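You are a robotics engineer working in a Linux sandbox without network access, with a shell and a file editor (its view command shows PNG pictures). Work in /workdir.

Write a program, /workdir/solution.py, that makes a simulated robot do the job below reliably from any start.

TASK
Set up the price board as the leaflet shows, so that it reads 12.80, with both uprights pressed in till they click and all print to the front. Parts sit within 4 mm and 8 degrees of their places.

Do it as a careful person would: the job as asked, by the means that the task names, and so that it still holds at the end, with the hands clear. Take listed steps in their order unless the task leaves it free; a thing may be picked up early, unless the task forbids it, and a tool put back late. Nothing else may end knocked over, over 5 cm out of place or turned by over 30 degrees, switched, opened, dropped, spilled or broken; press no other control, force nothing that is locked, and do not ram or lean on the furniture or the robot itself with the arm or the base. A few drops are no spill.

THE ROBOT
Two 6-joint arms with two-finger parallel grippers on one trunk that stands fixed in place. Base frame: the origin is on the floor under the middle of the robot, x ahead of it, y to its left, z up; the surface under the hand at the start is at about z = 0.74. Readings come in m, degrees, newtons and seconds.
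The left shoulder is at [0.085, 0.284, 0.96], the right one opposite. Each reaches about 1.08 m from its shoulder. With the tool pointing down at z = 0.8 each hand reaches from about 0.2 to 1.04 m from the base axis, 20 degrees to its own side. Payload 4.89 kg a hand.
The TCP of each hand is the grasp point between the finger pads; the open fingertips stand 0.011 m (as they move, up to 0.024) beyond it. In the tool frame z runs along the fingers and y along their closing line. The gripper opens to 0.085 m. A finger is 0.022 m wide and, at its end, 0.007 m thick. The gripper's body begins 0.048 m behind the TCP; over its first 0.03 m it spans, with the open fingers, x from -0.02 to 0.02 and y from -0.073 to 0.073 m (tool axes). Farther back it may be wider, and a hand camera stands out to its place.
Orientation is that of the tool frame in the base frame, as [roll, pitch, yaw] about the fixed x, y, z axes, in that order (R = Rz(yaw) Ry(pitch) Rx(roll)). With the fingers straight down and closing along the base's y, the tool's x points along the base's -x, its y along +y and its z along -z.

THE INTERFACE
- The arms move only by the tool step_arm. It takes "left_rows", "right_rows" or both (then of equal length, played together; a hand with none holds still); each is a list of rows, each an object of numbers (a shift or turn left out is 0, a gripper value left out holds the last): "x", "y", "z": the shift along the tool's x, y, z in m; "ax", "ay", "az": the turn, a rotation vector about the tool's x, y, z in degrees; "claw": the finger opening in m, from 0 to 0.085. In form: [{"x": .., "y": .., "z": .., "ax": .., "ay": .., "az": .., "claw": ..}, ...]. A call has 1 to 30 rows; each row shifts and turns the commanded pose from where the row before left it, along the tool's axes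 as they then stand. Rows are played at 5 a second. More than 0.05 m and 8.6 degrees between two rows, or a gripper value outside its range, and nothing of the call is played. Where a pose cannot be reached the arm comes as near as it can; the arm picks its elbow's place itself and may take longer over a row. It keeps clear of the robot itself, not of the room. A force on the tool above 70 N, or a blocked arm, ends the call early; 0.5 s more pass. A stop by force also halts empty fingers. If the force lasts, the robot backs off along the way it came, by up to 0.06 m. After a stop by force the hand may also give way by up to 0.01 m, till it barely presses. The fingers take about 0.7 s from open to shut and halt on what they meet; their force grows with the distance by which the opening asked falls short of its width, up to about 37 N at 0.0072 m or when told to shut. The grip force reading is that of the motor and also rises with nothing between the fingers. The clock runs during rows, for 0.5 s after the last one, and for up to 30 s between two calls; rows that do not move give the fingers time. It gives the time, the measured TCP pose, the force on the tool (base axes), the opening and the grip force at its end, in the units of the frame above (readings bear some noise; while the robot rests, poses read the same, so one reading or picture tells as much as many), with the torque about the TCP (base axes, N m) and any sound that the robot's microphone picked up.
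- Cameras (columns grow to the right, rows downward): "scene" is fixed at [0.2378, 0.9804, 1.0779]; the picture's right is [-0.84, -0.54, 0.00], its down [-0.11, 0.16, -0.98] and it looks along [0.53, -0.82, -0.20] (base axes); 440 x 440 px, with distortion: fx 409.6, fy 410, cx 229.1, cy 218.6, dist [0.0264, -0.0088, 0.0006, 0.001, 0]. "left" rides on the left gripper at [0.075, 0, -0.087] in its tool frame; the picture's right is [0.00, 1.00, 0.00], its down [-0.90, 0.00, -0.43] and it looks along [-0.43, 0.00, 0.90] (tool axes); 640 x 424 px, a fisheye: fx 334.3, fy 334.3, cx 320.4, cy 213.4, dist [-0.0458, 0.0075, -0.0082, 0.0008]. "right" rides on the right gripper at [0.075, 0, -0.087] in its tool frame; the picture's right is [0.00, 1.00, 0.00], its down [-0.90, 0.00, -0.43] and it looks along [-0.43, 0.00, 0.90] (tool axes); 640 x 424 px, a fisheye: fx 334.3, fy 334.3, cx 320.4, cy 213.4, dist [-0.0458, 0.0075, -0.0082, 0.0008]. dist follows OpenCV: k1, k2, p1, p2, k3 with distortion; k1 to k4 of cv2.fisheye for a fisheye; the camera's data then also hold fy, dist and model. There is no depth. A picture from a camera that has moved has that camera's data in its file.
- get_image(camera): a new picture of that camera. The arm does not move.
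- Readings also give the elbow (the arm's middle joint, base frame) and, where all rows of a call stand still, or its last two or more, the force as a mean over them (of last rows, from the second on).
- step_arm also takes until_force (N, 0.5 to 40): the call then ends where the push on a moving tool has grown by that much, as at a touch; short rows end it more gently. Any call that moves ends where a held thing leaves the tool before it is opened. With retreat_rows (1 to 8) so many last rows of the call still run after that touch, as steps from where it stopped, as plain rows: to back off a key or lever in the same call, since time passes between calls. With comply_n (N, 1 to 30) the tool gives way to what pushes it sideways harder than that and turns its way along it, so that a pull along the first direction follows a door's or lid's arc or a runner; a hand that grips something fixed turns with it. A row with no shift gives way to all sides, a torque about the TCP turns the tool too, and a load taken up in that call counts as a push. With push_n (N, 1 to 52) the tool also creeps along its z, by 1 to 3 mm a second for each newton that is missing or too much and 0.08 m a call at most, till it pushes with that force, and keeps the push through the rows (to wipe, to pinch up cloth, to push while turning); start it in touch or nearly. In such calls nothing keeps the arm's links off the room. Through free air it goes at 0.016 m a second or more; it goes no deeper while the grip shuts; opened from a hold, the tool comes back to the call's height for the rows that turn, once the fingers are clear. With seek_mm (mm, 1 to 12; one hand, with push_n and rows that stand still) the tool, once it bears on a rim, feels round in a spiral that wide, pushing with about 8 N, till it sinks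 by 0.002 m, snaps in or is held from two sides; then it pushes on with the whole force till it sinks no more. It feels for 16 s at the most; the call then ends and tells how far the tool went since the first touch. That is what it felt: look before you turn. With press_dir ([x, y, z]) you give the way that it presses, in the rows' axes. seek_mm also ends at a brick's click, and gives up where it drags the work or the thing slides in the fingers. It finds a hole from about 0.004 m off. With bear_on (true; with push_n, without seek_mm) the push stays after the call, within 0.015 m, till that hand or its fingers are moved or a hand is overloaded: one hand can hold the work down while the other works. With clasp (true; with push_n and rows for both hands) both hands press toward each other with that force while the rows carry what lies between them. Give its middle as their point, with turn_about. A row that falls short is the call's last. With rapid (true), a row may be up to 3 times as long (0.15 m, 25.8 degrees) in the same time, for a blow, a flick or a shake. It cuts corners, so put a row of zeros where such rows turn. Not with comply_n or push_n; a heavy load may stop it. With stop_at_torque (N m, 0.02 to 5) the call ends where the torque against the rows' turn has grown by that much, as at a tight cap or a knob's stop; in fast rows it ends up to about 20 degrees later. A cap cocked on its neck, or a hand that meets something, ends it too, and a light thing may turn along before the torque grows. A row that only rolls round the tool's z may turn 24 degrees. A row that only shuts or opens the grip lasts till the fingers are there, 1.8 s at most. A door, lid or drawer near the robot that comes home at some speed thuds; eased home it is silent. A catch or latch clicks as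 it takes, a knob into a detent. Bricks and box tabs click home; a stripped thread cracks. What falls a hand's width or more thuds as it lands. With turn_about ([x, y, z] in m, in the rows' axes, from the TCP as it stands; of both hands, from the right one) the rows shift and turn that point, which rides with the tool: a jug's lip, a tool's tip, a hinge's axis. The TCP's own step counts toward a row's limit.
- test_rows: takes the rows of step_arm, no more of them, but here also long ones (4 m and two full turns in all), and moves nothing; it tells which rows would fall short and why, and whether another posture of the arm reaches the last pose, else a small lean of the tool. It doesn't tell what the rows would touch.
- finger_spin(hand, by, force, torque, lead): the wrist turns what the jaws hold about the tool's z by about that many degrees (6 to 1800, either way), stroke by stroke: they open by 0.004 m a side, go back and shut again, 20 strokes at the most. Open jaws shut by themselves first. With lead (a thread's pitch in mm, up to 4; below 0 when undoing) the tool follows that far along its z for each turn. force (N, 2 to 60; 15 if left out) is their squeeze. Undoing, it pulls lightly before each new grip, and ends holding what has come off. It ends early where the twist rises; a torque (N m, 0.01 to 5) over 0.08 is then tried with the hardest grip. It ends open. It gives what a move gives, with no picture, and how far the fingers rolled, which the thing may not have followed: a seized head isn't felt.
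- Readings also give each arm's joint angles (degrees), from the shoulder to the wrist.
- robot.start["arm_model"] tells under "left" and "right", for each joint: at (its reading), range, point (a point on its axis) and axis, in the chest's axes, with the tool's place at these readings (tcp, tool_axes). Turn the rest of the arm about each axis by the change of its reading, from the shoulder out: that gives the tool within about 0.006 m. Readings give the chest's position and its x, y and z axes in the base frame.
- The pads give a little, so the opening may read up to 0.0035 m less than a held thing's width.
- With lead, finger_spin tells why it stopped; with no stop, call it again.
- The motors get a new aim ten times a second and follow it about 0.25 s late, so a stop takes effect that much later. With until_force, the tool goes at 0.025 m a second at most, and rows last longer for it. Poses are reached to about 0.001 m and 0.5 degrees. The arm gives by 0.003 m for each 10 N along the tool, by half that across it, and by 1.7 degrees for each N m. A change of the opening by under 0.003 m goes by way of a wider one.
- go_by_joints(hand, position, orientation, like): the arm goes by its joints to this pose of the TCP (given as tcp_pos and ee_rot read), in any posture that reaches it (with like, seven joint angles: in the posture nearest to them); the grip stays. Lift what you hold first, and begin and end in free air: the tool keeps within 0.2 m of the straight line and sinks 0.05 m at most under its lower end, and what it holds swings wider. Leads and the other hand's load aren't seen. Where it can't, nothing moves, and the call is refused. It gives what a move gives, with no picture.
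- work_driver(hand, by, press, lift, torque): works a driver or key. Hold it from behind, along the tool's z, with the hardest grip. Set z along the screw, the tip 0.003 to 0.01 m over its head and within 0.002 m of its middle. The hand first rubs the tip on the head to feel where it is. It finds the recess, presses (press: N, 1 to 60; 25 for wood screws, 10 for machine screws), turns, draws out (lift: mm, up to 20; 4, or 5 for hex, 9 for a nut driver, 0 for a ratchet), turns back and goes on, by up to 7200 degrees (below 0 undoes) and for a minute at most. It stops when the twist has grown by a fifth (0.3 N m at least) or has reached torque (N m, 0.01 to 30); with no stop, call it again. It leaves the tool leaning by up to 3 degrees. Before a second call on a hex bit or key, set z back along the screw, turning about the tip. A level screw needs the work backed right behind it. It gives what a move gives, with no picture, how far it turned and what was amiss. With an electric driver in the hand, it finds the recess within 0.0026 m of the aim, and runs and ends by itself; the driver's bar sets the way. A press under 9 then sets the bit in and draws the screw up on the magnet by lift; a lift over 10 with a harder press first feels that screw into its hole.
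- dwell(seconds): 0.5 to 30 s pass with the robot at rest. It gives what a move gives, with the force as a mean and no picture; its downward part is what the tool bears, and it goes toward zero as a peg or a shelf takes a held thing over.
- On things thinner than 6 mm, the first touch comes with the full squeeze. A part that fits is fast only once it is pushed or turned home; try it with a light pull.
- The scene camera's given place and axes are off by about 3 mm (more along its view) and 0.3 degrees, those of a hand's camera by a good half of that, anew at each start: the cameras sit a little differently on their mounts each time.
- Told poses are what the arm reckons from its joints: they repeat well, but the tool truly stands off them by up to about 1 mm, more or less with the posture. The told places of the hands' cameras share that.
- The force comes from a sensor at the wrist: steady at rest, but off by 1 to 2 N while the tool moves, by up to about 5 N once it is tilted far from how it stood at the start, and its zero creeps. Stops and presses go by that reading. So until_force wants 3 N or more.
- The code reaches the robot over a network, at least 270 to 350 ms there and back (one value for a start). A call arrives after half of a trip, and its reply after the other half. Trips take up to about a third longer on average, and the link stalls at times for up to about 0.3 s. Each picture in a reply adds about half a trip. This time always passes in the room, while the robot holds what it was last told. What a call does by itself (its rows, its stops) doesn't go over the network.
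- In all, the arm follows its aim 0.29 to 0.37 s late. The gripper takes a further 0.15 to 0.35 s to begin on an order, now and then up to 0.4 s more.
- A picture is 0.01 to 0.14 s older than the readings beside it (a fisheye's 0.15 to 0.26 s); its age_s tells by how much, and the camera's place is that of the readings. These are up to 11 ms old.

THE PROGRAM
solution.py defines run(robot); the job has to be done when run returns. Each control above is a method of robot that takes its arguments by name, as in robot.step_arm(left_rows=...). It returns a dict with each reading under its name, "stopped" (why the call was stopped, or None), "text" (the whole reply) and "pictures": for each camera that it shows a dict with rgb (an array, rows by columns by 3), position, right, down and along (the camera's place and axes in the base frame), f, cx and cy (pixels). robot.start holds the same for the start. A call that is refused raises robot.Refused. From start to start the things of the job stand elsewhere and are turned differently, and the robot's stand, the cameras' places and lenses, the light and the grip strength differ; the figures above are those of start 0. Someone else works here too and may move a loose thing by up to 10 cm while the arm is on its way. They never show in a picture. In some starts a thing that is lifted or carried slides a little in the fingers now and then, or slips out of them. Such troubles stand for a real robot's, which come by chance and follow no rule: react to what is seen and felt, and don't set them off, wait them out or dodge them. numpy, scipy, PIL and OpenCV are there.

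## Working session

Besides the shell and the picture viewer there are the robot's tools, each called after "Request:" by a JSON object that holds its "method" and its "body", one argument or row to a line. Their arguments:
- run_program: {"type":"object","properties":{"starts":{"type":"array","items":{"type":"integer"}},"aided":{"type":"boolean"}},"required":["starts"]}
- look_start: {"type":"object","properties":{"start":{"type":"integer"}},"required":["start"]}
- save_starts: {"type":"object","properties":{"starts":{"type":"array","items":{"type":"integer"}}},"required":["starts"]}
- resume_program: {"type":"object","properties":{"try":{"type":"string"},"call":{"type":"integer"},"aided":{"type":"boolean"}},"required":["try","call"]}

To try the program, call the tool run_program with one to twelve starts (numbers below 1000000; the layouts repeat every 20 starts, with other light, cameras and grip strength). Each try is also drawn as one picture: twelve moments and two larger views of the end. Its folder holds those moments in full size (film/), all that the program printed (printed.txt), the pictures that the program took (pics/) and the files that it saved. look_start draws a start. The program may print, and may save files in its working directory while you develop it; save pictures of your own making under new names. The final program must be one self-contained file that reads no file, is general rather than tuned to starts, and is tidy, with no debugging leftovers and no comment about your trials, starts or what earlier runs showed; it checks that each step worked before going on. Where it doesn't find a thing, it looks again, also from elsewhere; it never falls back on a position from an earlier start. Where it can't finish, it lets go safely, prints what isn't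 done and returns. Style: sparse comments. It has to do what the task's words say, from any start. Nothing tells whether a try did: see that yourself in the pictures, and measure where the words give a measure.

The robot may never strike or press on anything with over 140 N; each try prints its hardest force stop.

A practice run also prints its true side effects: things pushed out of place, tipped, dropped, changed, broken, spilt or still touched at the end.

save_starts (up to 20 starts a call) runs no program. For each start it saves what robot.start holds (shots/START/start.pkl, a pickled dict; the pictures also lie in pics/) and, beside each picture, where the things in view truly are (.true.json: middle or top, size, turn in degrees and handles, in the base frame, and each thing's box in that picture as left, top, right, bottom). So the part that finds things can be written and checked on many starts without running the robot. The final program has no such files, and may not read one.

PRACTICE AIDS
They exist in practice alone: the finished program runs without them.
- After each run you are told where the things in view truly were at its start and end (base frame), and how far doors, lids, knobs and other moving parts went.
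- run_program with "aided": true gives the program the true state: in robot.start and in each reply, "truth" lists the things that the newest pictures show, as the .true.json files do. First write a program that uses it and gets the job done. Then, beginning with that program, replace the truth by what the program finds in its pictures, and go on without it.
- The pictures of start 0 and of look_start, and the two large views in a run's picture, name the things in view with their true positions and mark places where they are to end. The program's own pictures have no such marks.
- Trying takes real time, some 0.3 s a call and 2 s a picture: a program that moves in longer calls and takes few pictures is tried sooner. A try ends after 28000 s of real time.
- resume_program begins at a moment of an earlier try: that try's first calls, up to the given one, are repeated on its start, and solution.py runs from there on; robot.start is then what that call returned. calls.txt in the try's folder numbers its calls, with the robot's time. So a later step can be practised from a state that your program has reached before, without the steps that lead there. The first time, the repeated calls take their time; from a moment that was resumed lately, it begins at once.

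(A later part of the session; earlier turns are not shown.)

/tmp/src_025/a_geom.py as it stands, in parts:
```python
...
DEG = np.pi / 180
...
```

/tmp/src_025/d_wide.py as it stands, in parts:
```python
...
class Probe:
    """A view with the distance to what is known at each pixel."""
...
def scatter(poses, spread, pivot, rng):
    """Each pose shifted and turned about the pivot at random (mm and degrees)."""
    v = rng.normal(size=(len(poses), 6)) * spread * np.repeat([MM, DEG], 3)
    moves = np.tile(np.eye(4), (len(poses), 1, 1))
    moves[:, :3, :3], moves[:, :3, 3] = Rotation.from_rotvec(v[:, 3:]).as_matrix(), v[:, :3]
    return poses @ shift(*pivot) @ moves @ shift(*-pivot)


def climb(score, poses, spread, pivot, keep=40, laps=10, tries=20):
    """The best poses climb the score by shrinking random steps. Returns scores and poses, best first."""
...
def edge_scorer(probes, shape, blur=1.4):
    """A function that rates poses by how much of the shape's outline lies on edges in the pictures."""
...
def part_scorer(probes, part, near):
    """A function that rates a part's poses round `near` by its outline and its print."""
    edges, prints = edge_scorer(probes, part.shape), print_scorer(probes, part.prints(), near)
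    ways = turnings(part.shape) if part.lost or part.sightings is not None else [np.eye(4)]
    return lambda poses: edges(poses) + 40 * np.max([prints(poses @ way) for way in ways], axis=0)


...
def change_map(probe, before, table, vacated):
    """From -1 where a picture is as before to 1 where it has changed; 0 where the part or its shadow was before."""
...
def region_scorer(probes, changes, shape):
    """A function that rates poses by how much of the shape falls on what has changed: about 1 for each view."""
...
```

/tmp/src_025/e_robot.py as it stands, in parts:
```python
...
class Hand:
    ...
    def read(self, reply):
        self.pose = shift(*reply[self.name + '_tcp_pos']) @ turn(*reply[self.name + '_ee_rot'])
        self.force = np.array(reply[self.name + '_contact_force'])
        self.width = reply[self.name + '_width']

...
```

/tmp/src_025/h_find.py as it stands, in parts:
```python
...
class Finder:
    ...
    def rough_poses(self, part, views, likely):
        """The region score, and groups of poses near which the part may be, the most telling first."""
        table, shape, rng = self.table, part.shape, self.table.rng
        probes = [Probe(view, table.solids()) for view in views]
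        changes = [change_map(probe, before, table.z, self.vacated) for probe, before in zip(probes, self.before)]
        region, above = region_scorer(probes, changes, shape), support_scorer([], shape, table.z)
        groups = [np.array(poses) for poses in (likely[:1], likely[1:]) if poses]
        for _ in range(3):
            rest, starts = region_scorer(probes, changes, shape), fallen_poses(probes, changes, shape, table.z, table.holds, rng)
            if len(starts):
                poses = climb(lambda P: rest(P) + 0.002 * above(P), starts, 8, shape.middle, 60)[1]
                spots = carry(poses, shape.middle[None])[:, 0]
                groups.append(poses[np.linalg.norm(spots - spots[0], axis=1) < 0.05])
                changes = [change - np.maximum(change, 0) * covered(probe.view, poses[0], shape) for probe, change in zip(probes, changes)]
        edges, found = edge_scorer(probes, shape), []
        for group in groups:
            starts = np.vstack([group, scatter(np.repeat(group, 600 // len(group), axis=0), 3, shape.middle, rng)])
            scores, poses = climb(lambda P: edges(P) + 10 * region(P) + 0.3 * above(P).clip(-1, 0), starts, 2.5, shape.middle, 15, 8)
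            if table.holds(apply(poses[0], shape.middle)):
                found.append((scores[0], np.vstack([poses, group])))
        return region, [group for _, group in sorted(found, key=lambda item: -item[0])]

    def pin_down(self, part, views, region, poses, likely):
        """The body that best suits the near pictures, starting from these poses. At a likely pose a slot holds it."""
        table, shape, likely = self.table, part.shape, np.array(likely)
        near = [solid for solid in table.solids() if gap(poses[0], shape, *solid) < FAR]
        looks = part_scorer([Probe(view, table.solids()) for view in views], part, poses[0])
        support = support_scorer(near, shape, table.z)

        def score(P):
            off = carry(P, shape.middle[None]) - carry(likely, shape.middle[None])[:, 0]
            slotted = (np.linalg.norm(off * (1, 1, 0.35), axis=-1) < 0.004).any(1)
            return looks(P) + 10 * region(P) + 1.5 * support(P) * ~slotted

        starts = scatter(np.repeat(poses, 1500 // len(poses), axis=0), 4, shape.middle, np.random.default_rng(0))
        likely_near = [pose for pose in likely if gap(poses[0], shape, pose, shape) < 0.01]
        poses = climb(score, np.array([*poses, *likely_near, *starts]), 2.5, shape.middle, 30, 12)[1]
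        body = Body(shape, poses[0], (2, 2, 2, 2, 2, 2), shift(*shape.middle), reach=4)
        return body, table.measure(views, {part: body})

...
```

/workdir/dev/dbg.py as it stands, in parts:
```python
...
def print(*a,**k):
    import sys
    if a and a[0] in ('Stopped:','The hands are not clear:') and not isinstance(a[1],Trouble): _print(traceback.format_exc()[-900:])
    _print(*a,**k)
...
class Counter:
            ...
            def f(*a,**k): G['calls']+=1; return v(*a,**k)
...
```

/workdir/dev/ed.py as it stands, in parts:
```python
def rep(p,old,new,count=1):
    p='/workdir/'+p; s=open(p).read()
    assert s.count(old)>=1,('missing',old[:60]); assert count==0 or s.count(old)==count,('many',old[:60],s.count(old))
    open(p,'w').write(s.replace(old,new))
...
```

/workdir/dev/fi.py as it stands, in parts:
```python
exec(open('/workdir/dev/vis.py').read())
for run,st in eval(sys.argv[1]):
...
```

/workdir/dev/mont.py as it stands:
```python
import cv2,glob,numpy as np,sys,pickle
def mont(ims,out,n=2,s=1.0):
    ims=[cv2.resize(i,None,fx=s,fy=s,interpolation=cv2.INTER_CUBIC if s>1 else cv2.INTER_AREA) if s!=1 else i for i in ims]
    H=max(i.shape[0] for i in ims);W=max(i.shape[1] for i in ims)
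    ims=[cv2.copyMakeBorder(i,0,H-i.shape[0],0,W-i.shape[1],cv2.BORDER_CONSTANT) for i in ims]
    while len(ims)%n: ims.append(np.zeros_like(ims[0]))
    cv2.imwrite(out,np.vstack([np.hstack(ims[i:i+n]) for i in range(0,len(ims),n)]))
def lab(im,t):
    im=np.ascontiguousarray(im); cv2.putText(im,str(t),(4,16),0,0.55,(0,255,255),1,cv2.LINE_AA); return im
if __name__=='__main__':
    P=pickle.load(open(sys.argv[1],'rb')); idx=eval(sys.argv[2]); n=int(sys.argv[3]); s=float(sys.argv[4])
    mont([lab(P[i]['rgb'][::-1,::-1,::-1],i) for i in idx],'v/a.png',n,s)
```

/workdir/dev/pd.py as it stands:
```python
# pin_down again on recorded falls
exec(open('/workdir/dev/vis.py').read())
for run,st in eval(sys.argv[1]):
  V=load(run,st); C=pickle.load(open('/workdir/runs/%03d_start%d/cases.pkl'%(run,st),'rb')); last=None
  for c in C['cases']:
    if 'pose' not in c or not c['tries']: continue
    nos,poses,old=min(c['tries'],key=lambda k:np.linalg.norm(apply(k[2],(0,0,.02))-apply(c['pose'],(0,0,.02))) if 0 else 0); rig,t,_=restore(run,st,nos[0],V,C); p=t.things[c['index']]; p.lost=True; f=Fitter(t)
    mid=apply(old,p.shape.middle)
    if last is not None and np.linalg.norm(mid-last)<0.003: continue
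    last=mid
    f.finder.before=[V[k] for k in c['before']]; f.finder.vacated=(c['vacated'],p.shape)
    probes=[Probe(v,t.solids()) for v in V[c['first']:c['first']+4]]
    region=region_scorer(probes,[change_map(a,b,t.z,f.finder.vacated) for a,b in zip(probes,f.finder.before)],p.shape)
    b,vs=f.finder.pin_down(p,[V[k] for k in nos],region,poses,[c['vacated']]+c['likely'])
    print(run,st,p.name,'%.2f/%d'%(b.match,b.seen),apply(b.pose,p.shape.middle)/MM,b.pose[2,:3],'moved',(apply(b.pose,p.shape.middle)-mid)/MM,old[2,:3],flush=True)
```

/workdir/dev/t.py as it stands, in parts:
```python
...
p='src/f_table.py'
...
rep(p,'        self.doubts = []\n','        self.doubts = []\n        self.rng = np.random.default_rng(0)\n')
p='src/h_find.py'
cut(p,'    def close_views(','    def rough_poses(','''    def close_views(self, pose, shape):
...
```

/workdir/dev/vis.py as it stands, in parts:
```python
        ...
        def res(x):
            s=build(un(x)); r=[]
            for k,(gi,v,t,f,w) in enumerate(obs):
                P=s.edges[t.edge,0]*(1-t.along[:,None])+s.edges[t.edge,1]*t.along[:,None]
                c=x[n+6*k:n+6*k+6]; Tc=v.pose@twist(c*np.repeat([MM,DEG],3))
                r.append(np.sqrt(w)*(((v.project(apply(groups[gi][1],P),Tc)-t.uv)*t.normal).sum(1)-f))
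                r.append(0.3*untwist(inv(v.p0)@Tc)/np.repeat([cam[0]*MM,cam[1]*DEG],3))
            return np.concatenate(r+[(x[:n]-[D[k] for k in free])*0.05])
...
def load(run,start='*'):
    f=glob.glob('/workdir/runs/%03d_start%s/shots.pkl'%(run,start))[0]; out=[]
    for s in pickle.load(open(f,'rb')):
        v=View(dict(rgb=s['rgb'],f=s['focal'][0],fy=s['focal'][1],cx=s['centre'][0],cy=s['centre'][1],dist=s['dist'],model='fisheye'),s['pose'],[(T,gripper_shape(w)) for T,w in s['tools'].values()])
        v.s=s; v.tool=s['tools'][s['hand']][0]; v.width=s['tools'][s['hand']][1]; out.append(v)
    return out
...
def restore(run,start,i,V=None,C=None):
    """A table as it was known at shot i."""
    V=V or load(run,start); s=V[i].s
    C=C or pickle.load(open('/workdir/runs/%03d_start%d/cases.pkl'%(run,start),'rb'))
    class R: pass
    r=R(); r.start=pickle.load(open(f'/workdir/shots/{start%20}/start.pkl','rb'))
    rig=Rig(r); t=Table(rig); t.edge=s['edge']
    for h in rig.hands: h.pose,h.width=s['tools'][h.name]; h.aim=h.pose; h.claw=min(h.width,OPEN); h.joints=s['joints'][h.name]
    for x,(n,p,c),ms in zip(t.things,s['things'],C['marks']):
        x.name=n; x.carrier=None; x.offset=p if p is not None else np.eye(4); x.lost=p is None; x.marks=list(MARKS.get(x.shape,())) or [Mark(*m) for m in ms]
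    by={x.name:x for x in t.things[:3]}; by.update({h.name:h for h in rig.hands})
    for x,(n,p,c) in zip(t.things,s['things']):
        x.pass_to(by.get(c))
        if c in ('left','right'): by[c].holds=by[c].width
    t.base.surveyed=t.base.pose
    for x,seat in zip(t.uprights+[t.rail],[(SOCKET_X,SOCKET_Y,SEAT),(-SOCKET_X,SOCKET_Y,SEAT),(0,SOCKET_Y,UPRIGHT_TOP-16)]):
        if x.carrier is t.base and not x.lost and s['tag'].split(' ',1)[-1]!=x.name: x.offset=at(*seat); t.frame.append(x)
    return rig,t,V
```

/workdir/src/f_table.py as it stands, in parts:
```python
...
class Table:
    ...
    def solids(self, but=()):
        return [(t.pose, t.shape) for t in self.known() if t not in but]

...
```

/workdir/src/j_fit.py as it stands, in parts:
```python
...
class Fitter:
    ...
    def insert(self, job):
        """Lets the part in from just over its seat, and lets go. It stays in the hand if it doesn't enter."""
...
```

```bash
cd /workdir; export OMP_NUM_THREADS=1 OPENBLAS_NUM_THREADS=1; cat > dev/t1.py <<'E'
exec(open('/workdir/dev/vis.py').read())
import time
run,st=26,166
V=load(run,st); C=pickle.load(open('/workdir/runs/%03d_start%d/cases.pkl'%(run,st),'rb'))
cfgs=eval(sys.argv[1]); res={}
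for c in C['cases'][:4]:
    nos,poses,old=c['tries'][0]; rig,t,_=restore(run,st,nos[0],V,C); p=t.things[c['index']]; p.lost=True; f=Fitter(t)
    f.finder.before=[V[k] for k in c['before']]; f.finder.vacated=(c['vacated'],p.shape)
    probes=[Probe(v,t.solids()) for v in V[c['first']:c['first']+4]]
    region=region_scorer(probes,[change_map(a,b,t.z,f.finder.vacated) for a,b in zip(probes,f.finder.before)],p.shape)
    near=[Probe(V[k],t.solids()) for k in nos]; looks=part_scorer(near,p,poses[0]); m=p.shape.middle; size=p.shape.size
    for cfg in cfgs:
      blur,N,keep,W,sp,laps=cfg
      for seed in range(2):
        rng=np.random.default_rng(seed); t0=time.process_time(); e=edge_scorer(near,p.shape,blur)
        spins=0.06/np.hypot(np.roll(size,1),np.roll(size,2))/DEG
        S=scatter(np.repeat(poses[:1],N,axis=0),(8,8,8,*spins),m,rng)
        sc,P=climb(lambda P:e(P)+W*region(P),S,sp,m,keep,laps)
        sc,P=climb(lambda P:looks(P)+10*region(P),P,2.5,m,30,12)
        res.setdefault(cfg,[]).append((sc[0],time.process_time()-t0))
for k,r in res.items(): r=np.array(r); print(k,r[:,0].round(),'%.0fs'%r[:,1].mean())
E
python dev/t1.py "[(3,10000,150,10,6,10),(5,10000,150,10,6,10),(3,10000,150,3,6,10)]" > /tmp/a.txt & python dev/t1.py "[(2,10000,150,10,6,10),(3,4000,240,10,8,12),(4,10000,150,20,6,10)]"; wait; cat /tmp/a.txt
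```

```text
(2, 10000, 150, 10, 6, 10) [78. 78. 79. 79. 78. 78. 79. 79.] 8s
(3, 4000, 240, 10, 8, 12) [78. 78. 79. 79. 78. 78. 79. 79.] 10s
(4, 10000, 150, 20, 6, 10) [78. 78. 79. 79. 78. 78. 79. 79.] 7s
(3, 10000, 150, 10, 6, 10) [78. 78. 79. 79. 78. 78. 79. 79.] 8s
(5, 10000, 150, 10, 6, 10) [78. 78. 79. 79. 78. 78. 79. 80.] 8s
(3, 10000, 150, 3, 6, 10) [78. 78. 78. 79. 78. 78. 79. 79.] 7s
```

```bash
cd /workdir; export OMP_NUM_THREADS=1 OPENBLAS_NUM_THREADS=1; python - <<'E'
import sys; sys.path.insert(0,'dev')
from ed import *
rep('src/h_find.py',"""        looks = part_scorer([Probe(view, table.solids()) for view in views], part, poses[0])
        support""","""        probes = [Probe(view, table.solids()) for view in views]
        looks, outline = part_scorer(probes, part, poses[0]), edge_scorer(probes, shape, 3)
        support""")
rep('src/h_find.py',"""        starts = scatter(np.repeat(poses, 1500 // len(poses), axis=0), 4, shape.middle, np.random.default_rng(0))
""","""        swings = 0.06 / np.hypot(np.roll(shape.size, 1), np.roll(shape.size, 2)) / DEG
        wide = scatter(np.repeat(poses[:1], 6000, axis=0), (8, 8, 8, *swings), shape.middle, table.rng)
        wide = climb(lambda P: outline(P) + 10 * region(P), wide, 6, shape.middle, 150)[1]
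        close = scatter(np.repeat(poses, 1500 // len(poses), axis=0), 4, shape.middle, table.rng)
""")
rep('src/h_find.py',"np.array([*poses, *likely_near, *starts]), 2.5, shape.middle, 30, 12)","np.array([*poses, *likely_near, *wide[:20], *close]), 2.5, shape.middle, 40, 12)")
E
ls runs/*/cases.pkl | sed 's/runs.//; s/.cases.pkl//' | tr '\n' ' '; python - <<'E'
import glob,pickle,sys
sys.path.insert(0,'/workdir/dev')
exec(open('/workdir/dev/vis.py').read())
L=[]
for d in sorted(glob.glob('/workdir/runs/0*/cases.pkl')):
    try: C=pickle.load(open(d,'rb'))
    except Exception as e: continue
    if isinstance(C,dict) and C['cases']: L.append((tuple(map(int,d.split('/')[-2].split('_start'))),len(C['cases'])))
print(L)
E
```

```text
009_start17 010_start17 011_start0 011_start1 012_start0 012_start1 013_start0 013_start1 014_start0 014_start6 015_start10 015_start16 015_start19 015_start7 016_start2 016_start3 016_start4 016_start5 017_start22 017_start23 017_start25 017_start37 018_start24 018_start28 018_start29 018_start31 023_start109 023_start111 023_start122 023_start149 023_start166 023_start172 023_start29 023_start31 024_start24 024_start28 024_start29 024_start31 025_start109 025_start114 025_start122 025_start138 025_start139 025_start149 025_start166 025_start172 026_start104 026_start108 026_start113 026_start115 026_start131 026_start139 026_start166 [((13, 0), 2), ((13, 1), 3), ((15, 10), 1), ((16, 2), 4), ((16, 3), 7), ((16, 4), 8), ((17, 22), 1), ((17, 37), 1), ((18, 24), 3), ((18, 28), 28), ((18, 31), 3), ((24, 24), 5), ((24, 28), 1), ((24, 29), 5), ((24, 31), 11), ((25, 109), 1), ((25, 122), 1), ((25, 166), 4), ((26, 108), 1), ((26, 166), 7)]
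```

```bash
cd /workdir; export OMP_NUM_THREADS=1 OPENBLAS_NUM_THREADS=1; sed -i "s/if 'pose' not in c or not c\['tries'\]: continue/if not c['tries']: continue/; s/nos,poses,old=min(.*else 0); rig/nos,poses,old=c['tries'][0]; rig/" dev/pd.py; timeout 570 python dev/pd.py "[(26,166),(26,108),(25,109),(25,122),(25,166),(24,24),(24,28),(24,29),(24,31)]" > /tmp/a.txt 2>&1 & timeout 570 python dev/pd.py "[(16,2),(16,3),(16,4),(17,22),(17,37),(18,24),(18,31),(15,10),(18,28)]" > /tmp/b.txt 2>&1; wait; cat /tmp/a.txt /tmp/b.txt | sed -E 's/ +/ /g; s/\[ /[/g' | cut -c1-170
```

```text
26 166 tile 2 0.88/80 [747.88 142.66 770.12] [-0.92 -0.02 -0.39] moved [5.92 -1.69 1.38] [-0.86 0.41 -0.29]
26 166 tile 2 0.87/78 [747.88 142.67 770.26] [-0.92 -0.02 -0.39] moved [9.6 4.17 13.91] [-0.48 0.85 -0.2 ]
26 166 tile 2 0.88/80 [748.1 142.39 770.18] [0.92 0.02 -0.39] moved [11.71 -1.45 -3.7 ] [0.7 -0.59 -0.39]
26 166 tile 2 0.93/81 [748.06 142.99 769.99] [0.92 -0.02 0.38] moved [-2.94 14.51 5.73] [0.32 0.15 0.94]
26 166 tile 2 0.89/78 [861.86 -110.18 749.37] [-0.21 -0.97 -0.13] moved [0.04 -0.01 -0.04] [-0.21 0.97 0.13]
26 166 tile 2 0.86/93 [928.1 -132.32 741.91] [-0.01 1. -0.01] moved [-0.02 0. 0.02] [0.01 -1. -0.01]
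26 108 upright 0.94/216 [787.6 165.83 854.66] [0. 0. 1.] moved [0. -0.04 -0.12] [0. 0. 1.]
25 109 offer panel 0.85/164 [694.21 59.24 846.12] [0.75 0.16 0.64] moved [-0.02 -0.39 -1.7 ] [-0.75 0.16 -0.65]
25 122 name panel 0.64/106 [812.06 56.95 860.9 ] [0. -0.01 -1. ] moved [0.05 1.52 -0.06] [0. -0.01 -1. ]
25 166 offer panel 0.80/152 [888.55 -43.27 742.29] [0. -1. -0.01] moved [-0.02 -0.04 -0. ] [0. -1. -0.01]
25 166 offer panel 0.93/183 [897.86 -37.63 742.37] [0. -1. 0.] moved [-0. 0.03 0. ] [-0. 1. 0.]
25 166 offer panel 1.00/100 [744.22 -11.99 756.52] [-0.01 -1. -0.03] moved [-0.22 -0.04 -0.34] [-0. 1. -0.05]
25 166 offer panel 0.92/106 [745.7 -44.58 757.57] [-0.01 0.99 -0.13] moved [0.13 -0.12 0.62] [0. 1. 0.09]
24 24 name panel 0.99/160 [697.44 66.52 861.58] [-0. -0. -1.] moved [0.43 15.82 -0.51] [-0. -0. -1.]
24 24 offer panel 0.95/196 [672.09 -246.5 768.06] [-0. -0.1 -1. ] moved [0.01 0.01 -0.02] [-0. 0.1 1. ]
24 24 top rail 0.95/246 [637.04 -159.93 761.45] [-0.03 0.01 1. ] moved [0.17 0. -0.02] [-0.03 0.01 1. ]
24 24 star 0.70/19 [695.51 66.21 991.34] [-0.02 -0.06 1. ] moved [-4.61 0.47 -0.04] [-0.01 0.05 1. ]
24 28 name panel 0.99/148 [778.73 99.66 861.75] [0. -0.01 -1. ] moved [0.29 -9.06 -0.19] [-0. 0.01 -1. ]
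24 29 name panel 0.84/193 [704.81 42.57 962.6 ] [-0.1 -0.03 0.99] moved [0.04 -0.06 -0.18] [-0.1 -0.03 0.99]
24 29 offer panel 0.98/123 [657.36 -319.75 754.23] [-0.03 -1. -0.01] moved [-0.1 -0.06 -0.24] [0.03 1. 0.02]
24 29 top rail 0.87/200 [652.31 -122.89 765.18] [-0.02 1. -0.01] moved [-0.08 0.02 0.15] [-0.02 1. -0.01]
24 29 star 0.62/20 [704.15 44.91 991.75] [0.02 -0.15 0.99] moved [-0.3 -1.21 0.11] [-0.01 -0.15 0.99]
24 29 star 0.65/40 [732.91 35.85 757.67] [0.01 1. -0.01] moved [-0.25 0.12 1.11] [0. 1. 0.03]
24 31 name panel 0.80/126 [706.32 4.46 862.52] [0.81 0.06 -0.58] moved [-0.06 0.17 0.3 ] [-0.81 -0.06 -0.58]
24 31 name panel 0.15/29 [503.28 -169.97 1102.46] [-0.88 -0.36 -0.3 ] moved [-5.83 10.46 7.72] [-0.89 -0.34 -0.31]
24 31 name panel 0.86/133 [706.3 4.31 862.39] [0.81 -0.06 0.58] moved [-0.03 0.17 0.19] [0.81 -0.06 0.58]
24 31 name panel 0.84/133 [706.06 3.31 861.85] [0.81 0.07 -0.58] moved [-3.7 5.61 11.6 ] [0.82 0.06 -0.57]
24 31 name panel 0.85/152 [710.25 -13.34 860.72] [0. -0. 1.] moved [0.09 -5.64 0.13] [0.01 0. -1. ]
16 2 unit tile 0.85/88 [664.02 -38.82 752.24] [-0. 0.96 0.27] moved [-0.1 -0.49 0.33] [-0.04 -0.96 -0.26]
16 2 tile 0 0.80/44 [709.8 14.83 789.2 ] [-0.01 -0.01 1. ] moved [0.14 -0.14 0.07] [0. -0. -1.]
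16 2 tile 8 0.97/62 [679.73 413.2 782.51] [-0. -0. 1.] moved [0.02 -0.12 -0.3 ] [-0. 0. 1.]
16 2 tile 8 0.84/83 [664.4 147.57 751.15] [0.01 -0.97 -0.24] moved [-0.03 -0.04 0.14] [-0.02 0.97 -0.24]
16 3 unit tile 1.00/95 [654.16 -41.05 742.96] [0. -1. -0.01] moved [0.03 0.01 -0.03] [-0. -1. 0.01]
16 3 tile 0 0.91/48 [715.37 -15.52 789.23] [0. -0. 1.] moved [-0.05 -0.1 -0.13] [0. 0. 1.]
16 3 tile 8 0.92/77 [705.53 97.76 788.19] [0. -0. -1.] moved [0.03 0.01 -0.08] [0. -0. -1.]
16 3 tile 2 0.91/52 [718.9 87.64 789.84] [0. 0.06 -1. ] moved [-3.7 0.42 -0.21] [0.01 0.05 1. ]
16 3 tile 1 0.96/51 [720.3 133.17 789.74] [-0. -0. 1.] moved [0.04 -0.03 0.04] [-0. -0. 1.]
16 3 upright 0.77/186 [901.15 -117.88 761.52] [-0.13 0.99 -0.01] moved [-0. -0.01 0. ] [-0.12 0.99 -0.01]
16 3 upright 0.78/167 [892.93 -306.17 757.11] [-0.05 1. -0. ] moved [-0.84 2.67 0.45] [0.08 1. 0. ]bash:  8739 Killed                     timeout 570 python dev/pd.py "[(16,2),(16,3),(16,4),(17,22),(17,37),(18,24),(18,31),(15,10),(18,28)]" > /tmp/b.txt 2>&1
```

```bash
cd /workdir; ./mk.sh e10; cat src/d_search.py src/g_base.py; cat src/*.py | awk 'length>130' | wc -l; python -m pyflakes --version; python -m pycodestyle --version; cat dev/e9.py | tail -3
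```

```text
# ---------------------------------------------------------------- finding things by their colours

CELL = 0.004
TABLE_AREA = (0.32, 1.32), (-0.8, 0.8)


def ramp(value, zero, one):
    return np.clip((value - zero) / (one - zero), 0, 1)


def colour_maps(view, table):
    """For each colour a map from -1 (absent) to 1, measured against the table's colour; 0 behind the hands."""
    if hasattr(view, 'maps'):
        return view.maps
    h, w = view.rgb.shape[:2]
    coarse = np.stack(np.meshgrid(np.arange(1.5, w, 4), np.arange(1.5, h, 4)), -1)
    rays = view.rays(coarse).reshape(-1, 3)
    spots = view.pose[:3, 3] + rays * np.clip((table - view.pose[2, 3]) / np.minimum(rays[:, 2:], -1e-3), 0, 2)
    free = view.clear(spots).reshape(coarse.shape[:2])
    log = np.log(cv2.GaussianBlur(view.rgb, (0, 0), 0.7) + 8)
    ground = log[2::4, 2::4][free & ((spots[:, 0] > 0.5) & (spots[:, 0] < 1.15)).reshape(free.shape)]
    if len(ground) < 100:
        ground = log[2::4, 2::4].reshape(-1, 3)
    casts = np.ptp(ground - np.median(ground - ground.mean(1, keepdims=True), axis=0), axis=1)
    ground = ground[casts <= max(np.percentile(casts, 30), 0.2)]
    ground = ground[ground[:, 1] >= np.percentile(ground[:, 1], 90) - 0.35]
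    r, g, b = np.moveaxis(log - np.median(ground, axis=0), -1, 0)
    light = (r + g + b) / 3
    grey = ramp(np.maximum(np.abs(r - g), np.abs(r - b)), 0.42, 0.28)
    maps = dict(red=ramp(r - g, 0.5, 0.75) * ramp(g - b, 0.45, 0.3),
                orange=ramp(r - g, 0.4, 0.6) * ramp(g - b, 0.3, 0.45),
                yellow=ramp(g - b, 0.18, 0.42) * ramp(r - g, 0.55, 0.4),
                blue=ramp(b - r, 0.25, 0.45),
                dark=ramp(light, -0.4, -0.65) * grey,
                pale=ramp(light, -0.6, -0.4) * grey)
    free = cv2.erode(cv2.resize(free.astype(np.uint8), (w, h), interpolation=cv2.INTER_NEAREST), np.ones((7, 7)))
    view.maps = {name: ((2 * m - 1) * free).astype(np.float32) for name, m in maps.items()}
    view.free = free.astype(np.float32)
    return view.maps


def colour_at(views, table, colour, points):
    """The colour map's mean over the views at these points; 0 where none of them sees."""
    total, count = np.zeros(points.shape[:-1], np.float32), np.zeros(points.shape[:-1], np.float32)
    for view in views:
        layer = colour_maps(view, table)[colour]
        uv = view.project(points)
        u, v = np.moveaxis(np.clip(np.round(uv), 0, np.array(layer.shape[::-1]) - 1).astype(int), -1, 0)
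        seen = view.inside(uv)
        total += layer[v, u] * seen
        count += view.free[v, u] * seen
    return total / np.maximum(count, 1)


def search(views, table, pattern, yaws, near=None, radius=0.15, count=1):
    """The best (score, pose) pairs for a pattern: a list of (colour, weight, height, points), in mm."""
    area = TABLE_AREA if near is None else [span(c, 2 * radius + 0.4) for c in near[:2]]
    xs, ys = (np.arange(*limits, CELL) for limits in area)
    grid = np.stack(np.meshgrid(xs, ys, [table], indexing='ij'), -1)[:, :, 0]
    layers = {key: np.pad(colour_at(views, table, key[0], grid + UP * key[1] * MM), 60)
              for key in {(colour, height) for colour, _, height, _ in pattern}}
    scores = np.zeros((len(yaws), len(xs), len(ys)), np.float32)
    for score, yaw in zip(scores, yaws):
        for colour, weight, height, points in pattern:
            cells = np.round(np.array(points) * MM @ turn(z=yaw)[:2, :2].T / CELL).astype(int) + 60
            part = sum(layers[colour, height][i:i + len(xs), j:j + len(ys)] for i, j in cells)
            score += part * (weight / len(points))
    scores /= sum(abs(part[1]) for part in pattern)
    if near is not None:
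        scores[:, np.linalg.norm(grid[..., :2] - near[:2], axis=-1) > radius] = -1
    found = []
    for _ in range(count):
        k, i, j = np.unravel_index(scores.argmax(), scores.shape)
        k0, i0, j0 = max(k - 3, 0), max(i - 6, 0), max(j - 6, 0)
        peak = np.maximum(scores[k0:k + 4, i0:i + 7, j0:j + 7] - scores[k, i, j] + 0.03, 0)
        dk, di, dj = np.tensordot(np.indices(peak.shape), peak, 3) / peak.sum()
        yaw = yaws[k0] + dk * (yaws[1] - yaws[0])
        found.append((float(scores[k, i, j]), planar(xs[i0] + di * CELL, ys[j0] + dj * CELL, yaw, table)))
        scores[:, max(i - 15, 0):i + 16, max(j - 15, 0):j + 16] = -1
    return found


def frame_points(half_x, half_y):
    t = np.linspace(-0.95, 0.95, 9)
    return lattice(t * half_x, (-half_y, half_y)) + lattice((-half_x, half_x), t * half_y)


BASE_PATTERN = [('red', 3, 30, lattice(np.linspace(-120, 120, 15), (-45, -35))),
                ('red', -1, 30, lattice(np.linspace(-110, 110, 7), (-70, -12))),
                ('red', -0.5, 30, lattice((-138, 138), (-44, -36))),
                ('dark', 2, 12, lattice(np.linspace(-126, 126, 9), (0, 30, 57))),
                ('dark', -1, 12, frame_points(147, 77))]
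FRAME_RACK_PATTERN = [('blue', 2, 8, frame_points(134, 139)), ('blue', -2, 8, frame_points(148, 153)),
                      ('blue', 1, 8, lattice(np.linspace(-100, 100, 5), (-75, -15, 70)))]
FIGURE_RACK_PATTERN = [('yellow', 1, z, [(x + dx, y) for x, y in RACK_PLACES[:6] for dx in (-16, 16)])
                       for z in (30, 45, 60, 73)]
FIGURE_RACK_PATTERN += [('yellow', -0.5, 73, [(x + dx, y + 16) for x, y in RACK_PLACES[:6] for dx in (-12, 12)]),
                        ('orange', 0.7, 45, lattice((-12, 12), (70,))), ('orange', 0.3, 90, lattice((-8, 8), (70,)))]
RAIL_PATTERN = [('dark', 3, 24, lattice(np.linspace(-122, 122, 15), (-7, 7))),
                ('dark', -2, 24, lattice(np.linspace(-120, 120, 9), (-34, 34))),
                ('dark', -0.6, 24, lattice((-144, 144), (-4, 4)))]



# ---------------------------------------------------------------- bringing the base to the front, facing the robot

BASE_HALF = (0.135, 0.065)


def floor_gap(places, obstacles):
    """For the base at each (x, y, yaw), its distance from the nearest of the (pose, half sizes) rectangles."""
    def outline(half):
        return np.array(frame_points(*half) + lattice(*zip(half, np.negative(half)))) @ [1, 1j]

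    def distance(z, half):
        over = np.stack([np.abs(z.real), np.abs(z.imag)], -1) - half
        return (np.linalg.norm(np.maximum(over, 0), axis=-1) + np.minimum(over.max(-1), 0)).min(-1)

    places = np.asarray(places, float)
    middle, spin = places[..., :1] + 1j * places[..., 1:2], np.exp(1j * places[..., 2:] * DEG)
    least = np.full(places.shape[:-1], np.inf)
    for T, half in obstacles:
        other, other_spin = T[0, 3] + 1j * T[1, 3], np.exp(1j * yaw_of(T) * DEG)
        least = np.minimum(least, distance((middle + spin * outline(BASE_HALF) - other) / other_spin, half))
        least = np.minimum(least, distance((other + other_spin * outline(half) - middle) / spin, BASE_HALF))
    return least


class BaseMover:
    """The base is too heavy to lift by one hand, so it is dragged, and turned with the open fingers astride its strip."""

    def __init__(self, table):
        self.table, self.rig, self.base = table, table.rig, table.base
        self.x = table.middle()[0]

    def obstacles(self, rail=True):
        t = self.table
        return [(t.figure_rack.pose, (0.11, 0.14)), (t.frame_rack.pose, (0.14, 0.145))] \
            + [(t.rail.pose, (0.128, 0.012))] * rail

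    def places(self, xs, yaw):
        ys = np.arange(self.table.frame_rack.pose[1, 3], self.table.figure_rack.pose[1, 3], 0.01)
        return np.array(list(itertools.product(xs, ys, [yaw])))

    def stand(self):
        places = self.places([self.x], FACING)
        gaps = floor_gap(places, self.obstacles(rail=False))
        return places[gaps.argmax()], gaps.max()

    def in_place(self):
        (x, y, _), gap = self.stand()
        now = flat(self.base.pose)
        return abs(wrap(now[2] - FACING)) < 6 and -0.02 < now[0] - x < 0.025 and abs(now[1] - y) < 0.03 \
            and floor_gap(now, self.obstacles()) > min(gap - 0.01, 0.018)

    def plan(self, rail=True):
        """The next move's target (x, y, yaw), and the least clearance on the whole way to the stand."""
        now, (stand, _), obstacles = flat(self.base.pose), self.stand(), self.obstacles(rail)

        def cost(gaps):
            return 20 * np.maximum(0.022 - gaps, 0) + 100 * np.maximum(0.008 - gaps, 0)

        def slide(A, B):
            A, B = np.broadcast_arrays(A, B)
            gaps = floor_gap(np.linspace(A, B, 9), obstacles)
            slack = np.maximum(0.022 - gaps[0], 0) * np.linspace(1, 0, 9).reshape((9,) + (1,) * (A.ndim - 1))
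            return (gaps + slack).min(0), np.linalg.norm((B - A)[..., :2], axis=-1)

        goal, swing, least = np.r_[stand[:2], now[2]], wrap(FACING - now[2]), np.inf
        if abs(swing) >= 6:
            spots = np.vstack([now, self.places(np.arange(self.table.edge + 0.085, 0.8, 0.02), now[2])])
            spots = spots[spots[:, 0] < 0.8]
            swings = [s for s in (swing, swing - 360, swing + 360) if abs(s) < 210]
            gaps = np.array([floor_gap(np.linspace(spots, spots + (0, 0, s), 19), obstacles).min(0) for s in swings])
            ways = [np.linalg.norm(spots[:, :2] - p[:2], axis=1) for p in (now, stand)]
            costs = cost(gaps) + ways[0] + ways[1] + 0.12 * (ways[0] > 0) + 0.05 * (ways[1] > 0.015)
            k, i = np.unravel_index(costs.argmin(), costs.shape)
            goal, least = spots[i], gaps[k, i]
            least = min(least, slide(np.r_[goal[:2], FACING], stand)[0])
            if ways[0][i] == 0:
                return now + (0, 0, swings[k]), least
        vias = np.vstack([goal, self.places(np.arange(self.x, max(now[0], self.x) + 0.03, 0.03), now[2])[::2]])
        (gap_1, way_1), (gap_2, way_2) = slide(now, vias), slide(vias, goal)
        gaps = np.minimum(gap_1, gap_2)
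        i = np.argmin(cost(gaps) + way_1 + way_2 + 0.05 * (way_2 > 0) + 9 * (way_1 < 0.008))
        return vias[i], min(least, gaps[i])

    def rail_in_the_way(self):
        return self.plan()[1] < min(self.plan(rail=False)[1], 0.02) - 0.004 \
            or floor_gap(self.stand()[0], self.obstacles()) < min(self.stand()[1], 0.02) - 0.004

    def drag_grips(self, goal):
        """(cost, tool pose in the base's frame, width) of holds on the strip and on the sockets."""
        way = apply(inv(self.base.pose), np.r_[goal[:2], self.table.z])[:2]
        way /= np.linalg.norm(way)
        holds = [(x, STRIP_Y, 0, 0.018) for x in (0, -50, 50, -105, 105)]
        holds += [(x, SOCKET_Y, yaw, width) for x in (-SOCKET_X, SOCKET_X) for yaw, width in ((0, 0.03), (90, 0.036))]
        for (x, y, yaw, width), flip, tilt in itertools.product(holds, (0, 180), (0, -15, 15, -30, 30, -42, 42)):
            tips = at(x, y, PLATE_TOP + 2.5 + 11 * abs(np.sin(tilt * DEG))) @ turn(z=yaw + flip) @ DOWN @ turn(y=tilt)
            lever = abs(x * way[1] - y * way[0])
            yield lever / 40 + (x * way[0] + y * way[1] < -60) + abs(tilt) / 40, tips @ shift(z=-tip_depth(width)), width + 0.024

    def fork_grips(self, goal):
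        side = np.sign(goal[2] - yaw_of(self.base.pose))
        for flip in (0, 180):
            yield 0, at(0, STRIP_Y, 27.5) @ turn(z=flip - 90 - 33 * side) @ DOWN, OPEN

    def choose(self, grips, goal):
        """The best hand and grip that can take the base to the goal, with the tool's poses on the way."""
        now = flat(self.base.pose)
        count = 2 + int(max(np.linalg.norm(goal[:2] - now[:2]) / 0.02, abs(goal[2] - now[2]) / 5))
        path = [planar(*place, self.table.z) for place in np.linspace(now, goal, count)]
        options = [(cost + 0.2 * (self.base.pose @ grip)[0, 0] - hand.side * (self.base.pose @ grip)[1, 3], hand, grip, claw)
                   for (cost, grip, claw), hand in itertools.product(grips, self.rig.hands)]
        for _, hand, grip, claw in sorted(options, key=lambda option: option[0]):
            poses = [shift(z=0.05) @ path[0] @ grip] + [T @ grip for T in path]
            way = hand.reaches(poses[0]) and hand.follow(poses + [shift(z=0.05) @ poses[-1]], 0.12)
            if way and all(self.table.room(hand, T, claw, but=[self.base], arms=False) > 0.002 for T in way[::2]):
                return hand, grip, claw, path
        return None

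    def step(self):
        """One drag or turn."""
        table, rig, base = self.table, self.rig, self.base
        now, goal = flat(base.pose), self.plan()[0]
        turning = abs(goal[2] - now[2]) > 1
        for share in (1, 0.6, 0.3):
            part = now + (goal - now) * share + (0, 0, np.sign(goal[2] - now[2]) * 8 * turning)
            choice = self.choose(list((self.fork_grips if turning else self.drag_grips)(part)), part)
            if choice:
                break
        else:
            raise Trouble('the base is out of reach')
        hand, grip, claw, path = choice
        table.park(rig.other(hand))
        planned = base.pose
        table.travel(hand, shift(z=0.05) @ planned @ grip, claw)
        if not table.confirm(base, [rig.look(hand)]):
            table.locate(base, hand)
        off, twisted = apart(planned, base.pose)
        if off > 0.008 or twisted > 3 or apart(hand.aim, shift(z=0.05) @ planned @ grip)[0] > 0.01:
            return
        path = [T @ inv(planned) @ base.pose for T in path]
        rig.go(hand, shift(z=0.03) @ base.pose @ grip)
        if not rig.go(hand, base.pose @ grip, until_force=6):
            if not turning:
                rig.grip(hand, 0.0)
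            rig.play({hand: [T @ grip for T in path[1:] + path[-1:] * 2]})
            if turning:
                rig.go(hand, hand.aim @ turn(z=5 * np.sign(goal[2] - now[2])))
            else:
                rig.grip(hand, claw)
            base.pose = planar(*flat(hand.pose @ inv(grip)), table.z) @ turn(z=-2 * np.sign(goal[2] - now[2]) * turning)
        rig.go(hand, shift(z=0.05) @ hand.aim)
        if not table.confirm(base, [rig.look(hand)]):
            table.locate(base, hand)
5
    except Trouble:
        log('FAILED',job.part.name); self.table.doubts=[]
        if self.handler.holder(job.part) or job.clicks or job.part is self.table.rail or job.part is self.table.name_panel: raise
python3.13: No module named pyflakes
python3.13: No module named pycodestyle
```

Request:
{"method": "run_program", "body": {
  "starts": [28,31,29,45,52]
}}

```text
start 28: the program ran to its end; ended at 2514 s after 834 calls; force stops 0; side effects: none; picture: runs/027_start28/film.png
truly, at the start (base frame, m): price board base middle [0.802, 0.097, 0.764], turned -82.0 degrees; figure one tile middle [0.684, 0.337, 0.783], turned -98.0 degrees; figure two tile middle [0.782, 0.39, 0.783], turned -98.0 degrees; figure eight tile middle [0.702, 0.467, 0.783], turned -98.0 degrees; figure zero tile middle [0.791, 0.455, 0.783], turned -98.0 degrees; unit tile middle [0.862, 0.313, 0.783], turned -98.0 degrees; name panel middle [0.83, -0.225, 0.785], turned -90.0 degrees; offer panel middle [0.755, -0.225, 0.768], turned -90.0 degrees; top rail middle [0.692, -0.225, 0.759], turned -90.0 degrees; star flash middle [0.871, 0.378, 0.795], turned -98.0 degrees; grooved upright middle [0.907, -0.175, 0.85], turned -90.0 degrees; grooved upright middle [0.907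, -0.275, 0.85], turned -90.0 degrees; figure seven tile middle [0.693, 0.402, 0.783], turned -98.0 degrees; figure four tile middle [0.773, 0.325, 0.783], turned -98.0 degrees; figure rack middle [0.802, 0.387, 0.752], turned -98.0 degrees
truly, at the end (base frame, m): price board base middle [0.745, 0.097, 0.764], turned -88.0 degrees; figure one tile middle [0.702, 0.194, 0.789], turned -88.0 degrees; figure two tile middle [0.703, 0.148, 0.789], turned -88.0 degrees; figure eight tile middle [0.705, 0.093, 0.789], turned -88.0 degrees; figure zero tile middle [0.706, 0.046, 0.789], turned -88.0 degrees; unit tile middle [0.709, -0.001, 0.789], turned -88.0 degrees; name panel middle [0.779, 0.099, 0.861], turned -88.0 degrees; offer panel middle [0.721, -0.229, 0.75], turned -89.0 degrees; top rail middle [0.631, 0.085, 0.752], turned -90.0 degrees; star flash middle [0.87, 0.378, 0.795], turned -98.0 degrees; grooved upright middle [0.783, -0.014, 0.856], turned -89.0 degrees; grooved upright middle [0.777, 0.21, 0.856], turned -88.0 degrees; figure seven tile middle [0.692, 0.402, 0.783], turned -98.0 degrees
ight hand
2490 TROUBLE no clear way for the right hand
2490 TROUBLE no clear way for the right hand
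2490 TROUBLE no clear way for the right hand
2490 TROUBLE no clear way for the right hand
2490 TROUBLE no clear way for the right hand
Not in place: top rail, star
2513 cpu 640

start 31: the program ran to its end; ended at 3054 s after 1093 calls; force stops 0; side effects: none; picture: runs/027_start31/film.png
truly, at the start (base frame, m): price board base middle [0.674, -0.015, 0.764], turned -40.0 degrees; figure one tile middle [0.572, 0.225, 0.783], turned -92.0 degrees; figure two tile middle [0.664, 0.287, 0.783], turned -92.0 degrees; figure eight tile middle [0.577, 0.357, 0.783], turned -92.0 degrees; figure zero tile middle [0.667, 0.353, 0.783], turned -92.0 degrees; unit tile middle [0.752, 0.218, 0.783], turned -92.0 degrees; name panel middle [0.765, -0.341, 0.785], turned -82.0 degrees; offer panel middle [0.691, -0.352, 0.768], turned -82.0 degrees; top rail middle [0.528, -0.421, 0.751], turned -94.0 degrees; star flash middle [0.754, 0.284, 0.795], turned -92.0 degrees; grooved upright middle [0.834, -0.28, 0.85], turned -82.0 degrees; grooved upright middle [0.848, -0.379, 0.85], turned -82.0 degrees; figure seven tile middle [0.574, 0.291, 0.783], turned -92.0 degrees; figure four tile middle [0.662, 0.221, 0.783], turned -92.0 degrees; figure rack middle [0.684, 0.286, 0.752], turned -92.0 degrees; frame rack middle [0.735, -0.345, 0.757], turned -82.0 degrees
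truly, at the end (base frame, m): price board base middle [0.674, -0.014, 0.764], turned -88.0 degrees; figure one tile middle [0.631, 0.082, 0.789], turned -88.0 degrees; figure two tile middle [0.633, 0.036, 0.789], turned -89.0 degrees; figure eight tile middle [0.634, -0.019, 0.789], turned -88.0 degrees; figure zero tile middle [0.636, -0.066, 0.789], turned -89.0 degrees; unit tile middle [0.636, -0.113, 0.789], turned -88.0 degrees; name panel middle [0.709, -0.013, 0.861], turned -88.0 degrees; offer panel middle [0.709, -0.012, 0.918], turned -88.0 degrees; top rail middle [0.696, -0.014, 0.955], turned 92.0 degrees; star flash middle [0.716, -0.057, 0.784], turned -90.0 degrees; grooved upright middle [0.712, -0.125, 0.856], turned -88.0 degrees; grooved upright middle [0.706, 0.099, 0.856], turned -89.0 degrees; figure seven tile middle [0.574, 0.291, 0.783], turned -92.0 degrees; figure four tile middle [0.662, 0.221, 0.783], turned -92.0 degrees; figure rack middle [0.684, 0.286, 0.752], turned -92.0 degrees; frame rack middle [0.735, -0.345, 0.757], turned -82.0 degrees
OUBLE the star fell and was not found again
3023 TROUBLE the star is not fitted: the star fell and was not found again
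3023 FAILED star
3045 final un 0.79/1.9 ti 0.75/1.2 ti 0.60/1.3 ti 0.68/1.2 ti 0.71/0.4 na 1.00/2.1 of 1.00/2.8 st 0.91/181.2
Not in place: star
3053 cpu 809

start 29: the program ran to its end; ended at 2668 s after 932 calls; force stops 0; side effects: none; picture: runs/027_start29/film.png
truly, at the start (base frame, m): price board base middle [0.739, 0.023, 0.764], turned 150.0 degrees; figure one tile middle [0.605, 0.261, 0.783], turned -89.0 degrees; figure two tile middle [0.694, 0.329, 0.783], turned -89.0 degrees; figure eight tile middle [0.603, 0.393, 0.783], turned -89.0 degrees; figure zero tile middle [0.693, 0.395, 0.783], turned -89.0 degrees; unit tile middle [0.785, 0.265, 0.783], turned -89.0 degrees; name panel middle [0.764, -0.269, 0.785], turned -89.0 degrees; offer panel middle [0.689, -0.27, 0.768], turned -89.0 degrees; top rail middle [0.626, -0.271, 0.759], turned -89.0 degrees; star flash middle [0.784, 0.331, 0.795], turned -89.0 degrees; grooved upright middle [0.84, -0.218, 0.85], turned -89.0 degrees; grooved upright middle [0.841, -0.318, 0.85], turned -89.0 degrees; figure seven tile middle [0.604, 0.327, 0.783], turned -89.0 degrees; figure four tile middle [0.695, 0.263, 0.783], turned -89.0 degrees; figure rack middle [0.714, 0.33, 0.752], turned -89.0 degrees; frame rack middle [0.734, -0.269, 0.757], turned -89.0 degrees
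truly, at the end (base frame, m): price board base middle [0.669, 0.047, 0.764], turned -92.0 degrees; figure one tile middle [0.632, 0.146, 0.789], turned -92.0 degrees; figure two tile middle [0.63, 0.1, 0.789], turned -92.0 degrees; figure eight tile middle [0.629, 0.044, 0.789], turned -92.0 degrees; figure zero tile middle [0.627, -0.002, 0.789], turned -92.0 degrees; unit tile middle [0.625, -0.049, 0.789], turned -93.0 degrees; name panel middle [0.703, 0.045, 0.861], turned -92.0 degrees; offer panel middle [0.657, -0.268, 0.75], turned -89.0 degrees; top rail middle [0.704, 0.045, 0.951], turned -92.0 degrees; star flash middle [0.702, 0.046, 0.99], turned -92.0 degrees; grooved upright middle [0.7, -0.066, 0.856], turned -92.0 degrees; grooved upright middle [0.707, 0.158, 0.856], turned -92.0 degrees; figure seven tile middle [0.604, 0.327, 0.783], turned -89.0 degrees; figure four tile middle [0.695, 0.263, 0.783], turned -89.0 degrees; figure rack middle [0.714, 0.33, 0.752], turned -89.0 degrees; frame rack middle [0.733, -0.269, 0.757], turned -89.0 degrees
639   bring -5 True [-0.5 -0.5 0.8 -0.1 -0.0 0.3]
2644   sight #361 ba 0.77/223 st 0.56/14 L0.91  at [-0.0 -0.9 0.8 0.8 0.1 0.7]
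2659 final un 0.82/0.9 ti 0.68/0.7 ti 0.60/0.3 ti 0.64/0.8 ti 0.68/0.1 na 0.79/2.1 of 1.00/353.0 st 0.84/2.1
Not in place: offer panel
2668 cpu 699

start 45: the program ran to its end; ended at 2440 s after 922 calls; force stops 1, the hardest at 70 N; side effects: none; picture: runs/027_start45/film.png
truly, at the start (base frame, m): price board base middle [0.611, 0.126, 0.764], turned -177.0 degrees; figure one tile middle [0.526, 0.276, 0.783], turned -94.0 degrees; figure two tile middle [0.621, 0.335, 0.783], turned -94.0 degrees; figure eight tile middle [0.536, 0.407, 0.783], turned -94.0 degrees; figure zero tile middle [0.626, 0.401, 0.783], turned -94.0 degrees; unit tile middle [0.706, 0.262, 0.783], turned -94.0 degrees; name panel middle [0.682, -0.277, 0.785], turned -92.0 degrees; offer panel middle [0.607, -0.274, 0.768], turned -92.0 degrees; top rail middle [0.544, -0.271, 0.759], turned -92.0 degrees; star flash middle [0.71, 0.328, 0.795], turned -94.0 degrees; grooved upright middle [0.761, -0.23, 0.85], turned -92.0 degrees; grooved upright middle [0.757, -0.33, 0.85], turned -92.0 degrees; figure seven tile middle [0.531, 0.342, 0.783], turned -94.0 degrees; figure four tile middle [0.616, 0.269, 0.783], turned -94.0 degrees; figure rack middle [0.641, 0.333, 0.752], turned -94.0 degrees; frame rack middle [0.652, -0.275, 0.757], turned -92.0 degrees
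truly, at the end (base frame, m): price board base middle [0.656, 0.051, 0.764], turned -91.0 degrees; figure one tile middle [0.618, 0.15, 0.789], turned -92.0 degrees; figure two tile middle [0.617, 0.104, 0.789], turned -91.0 degrees; figure eight tile middle [0.616, 0.048, 0.789], turned -90.0 degrees; figure zero tile middle [0.616, 0.002, 0.789], turned -91.0 degrees; unit tile middle [0.614, -0.046, 0.789], turned -91.0 degrees; name panel middle [0.692, 0.05, 0.861], turned -91.0 degrees; offer panel middle [0.691, 0.051, 0.918], turned -91.0 degrees; top rail middle [0.679, 0.051, 0.955], turned 89.0 degrees; star flash middle [0.844, 0.185, 0.741], turned -74.0 degrees; grooved upright middle [0.689, -0.061, 0.856], turned -91.0 degrees; grooved upright middle [0.693, 0.163, 0.856], turned -91.0 degrees; figure seven tile middle [0.528, 0.342, 0.783], turned -95.0 degrees; figure four tile middle [0.613, 0.27, 0.783], turned -94.0 degrees; figure rack middle [0.638, 0.334, 0.752], turned -94.0 degrees; frame rack middle [0.652, -0.275, 0.757], turned -92.0 degrees
the star lies where it cannot be gripped
2395 TROUBLE the star is not fitted: the star lies where it cannot be gripped
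2395 FAILED star
2431 final un 0.86/3.2 ti 0.79/0.9 ti 0.63/0.8 ti 0.85/0.7 ti 0.75/0.9 na 1.00/1.7 of 1.00/2.6 st 0.90/261.4
Not in place: star
2439 cpu 615

start 52: the program ran to its end; ended at 1698 s after 640 calls; force stops 0; side effects: none; picture: runs/027_start52/film.png
truly, at the start (base frame, m): price board base middle [0.659, -0.029, 0.764], turned 151.0 degrees; figure one tile middle [0.53, 0.234, 0.783], turned -93.0 degrees; figure two tile middle [0.624, 0.295, 0.783], turned -93.0 degrees; figure eight tile middle [0.538, 0.366, 0.783], turned -93.0 degrees; figure zero tile middle [0.628, 0.36, 0.783], turned -93.0 degrees; unit tile middle [0.71, 0.223, 0.783], turned -93.0 degrees; name panel middle [0.705, -0.335, 0.785], turned -86.0 degrees; offer panel middle [0.63, -0.34, 0.768], turned -86.0 degrees; top rail middle [0.567, -0.344, 0.759], turned -86.0 degrees; star flash middle [0.713, 0.289, 0.795], turned -93.0 degrees; grooved upright middle [0.778, -0.28, 0.85], turned -86.0 degrees; grooved upright middle [0.785, -0.38, 0.85], turned -86.0 degrees; figure seven tile middle [0.534, 0.3, 0.783], turned -93.0 degrees; figure four tile middle [0.62, 0.229, 0.783], turned -93.0 degrees; figure rack middle [0.644, 0.293, 0.752], turned -93.0 degrees; frame rack middle [0.675, -0.337, 0.757], turned -86.0 degrees
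truly, at the end (base frame, m): price board base middle [0.66, -0.021, 0.764], turned -91.0 degrees; figure one tile middle [0.622, 0.078, 0.789], turned -92.0 degrees; figure two tile middle [0.621, 0.032, 0.789], turned -91.0 degrees; figure eight tile middle [0.62, -0.024, 0.789], turned -92.0 degrees; figure zero tile middle [0.619, -0.07, 0.789], turned -92.0 degrees; unit tile middle [0.619, -0.118, 0.789], turned -91.0 degrees; name panel middle [0.695, -0.021, 0.861], turned -91.0 degrees; offer panel middle [0.695, -0.023, 0.918], turned -91.0 degrees; top rail middle [0.696, -0.022, 0.951], turned -91.0 degrees; star flash middle [0.693, -0.021, 0.99], turned -91.0 degrees; grooved upright middle [0.692, -0.134, 0.856], turned -92.0 degrees; grooved upright middle [0.698, 0.09, 0.856], turned -91.0 degrees; figure seven tile middle [0.534, 0.3, 0.783], turned -93.0 degrees; figure four tile middle [0.62, 0.229, 0.783], turned -93.0 degrees; figure rack middle [0.643, 0.293, 0.752], turned -93.0 degrees; frame rack middle [0.674, -0.337, 0.757], turned -86.0 degrees
0.69/111 st 0.00/0 L-1.00  at [-1.1 -3.4 1.5 -1.1 0.6 0.5]
1675   sight #254 ba 0.84/254 st 0.65/11 L0.91  at [-2.0 -4.8 0.6 0.1 0.4 0.3]
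1689 final un 0.58/1.5 ti 0.68/0.3 ti 0.67/0.4 ti 0.67/1.0 ti 0.71/0.5 na 0.98/3.4 of 0.00/2.3 st 0.88/4.5
Not in place: star
1697 cpu 404
```

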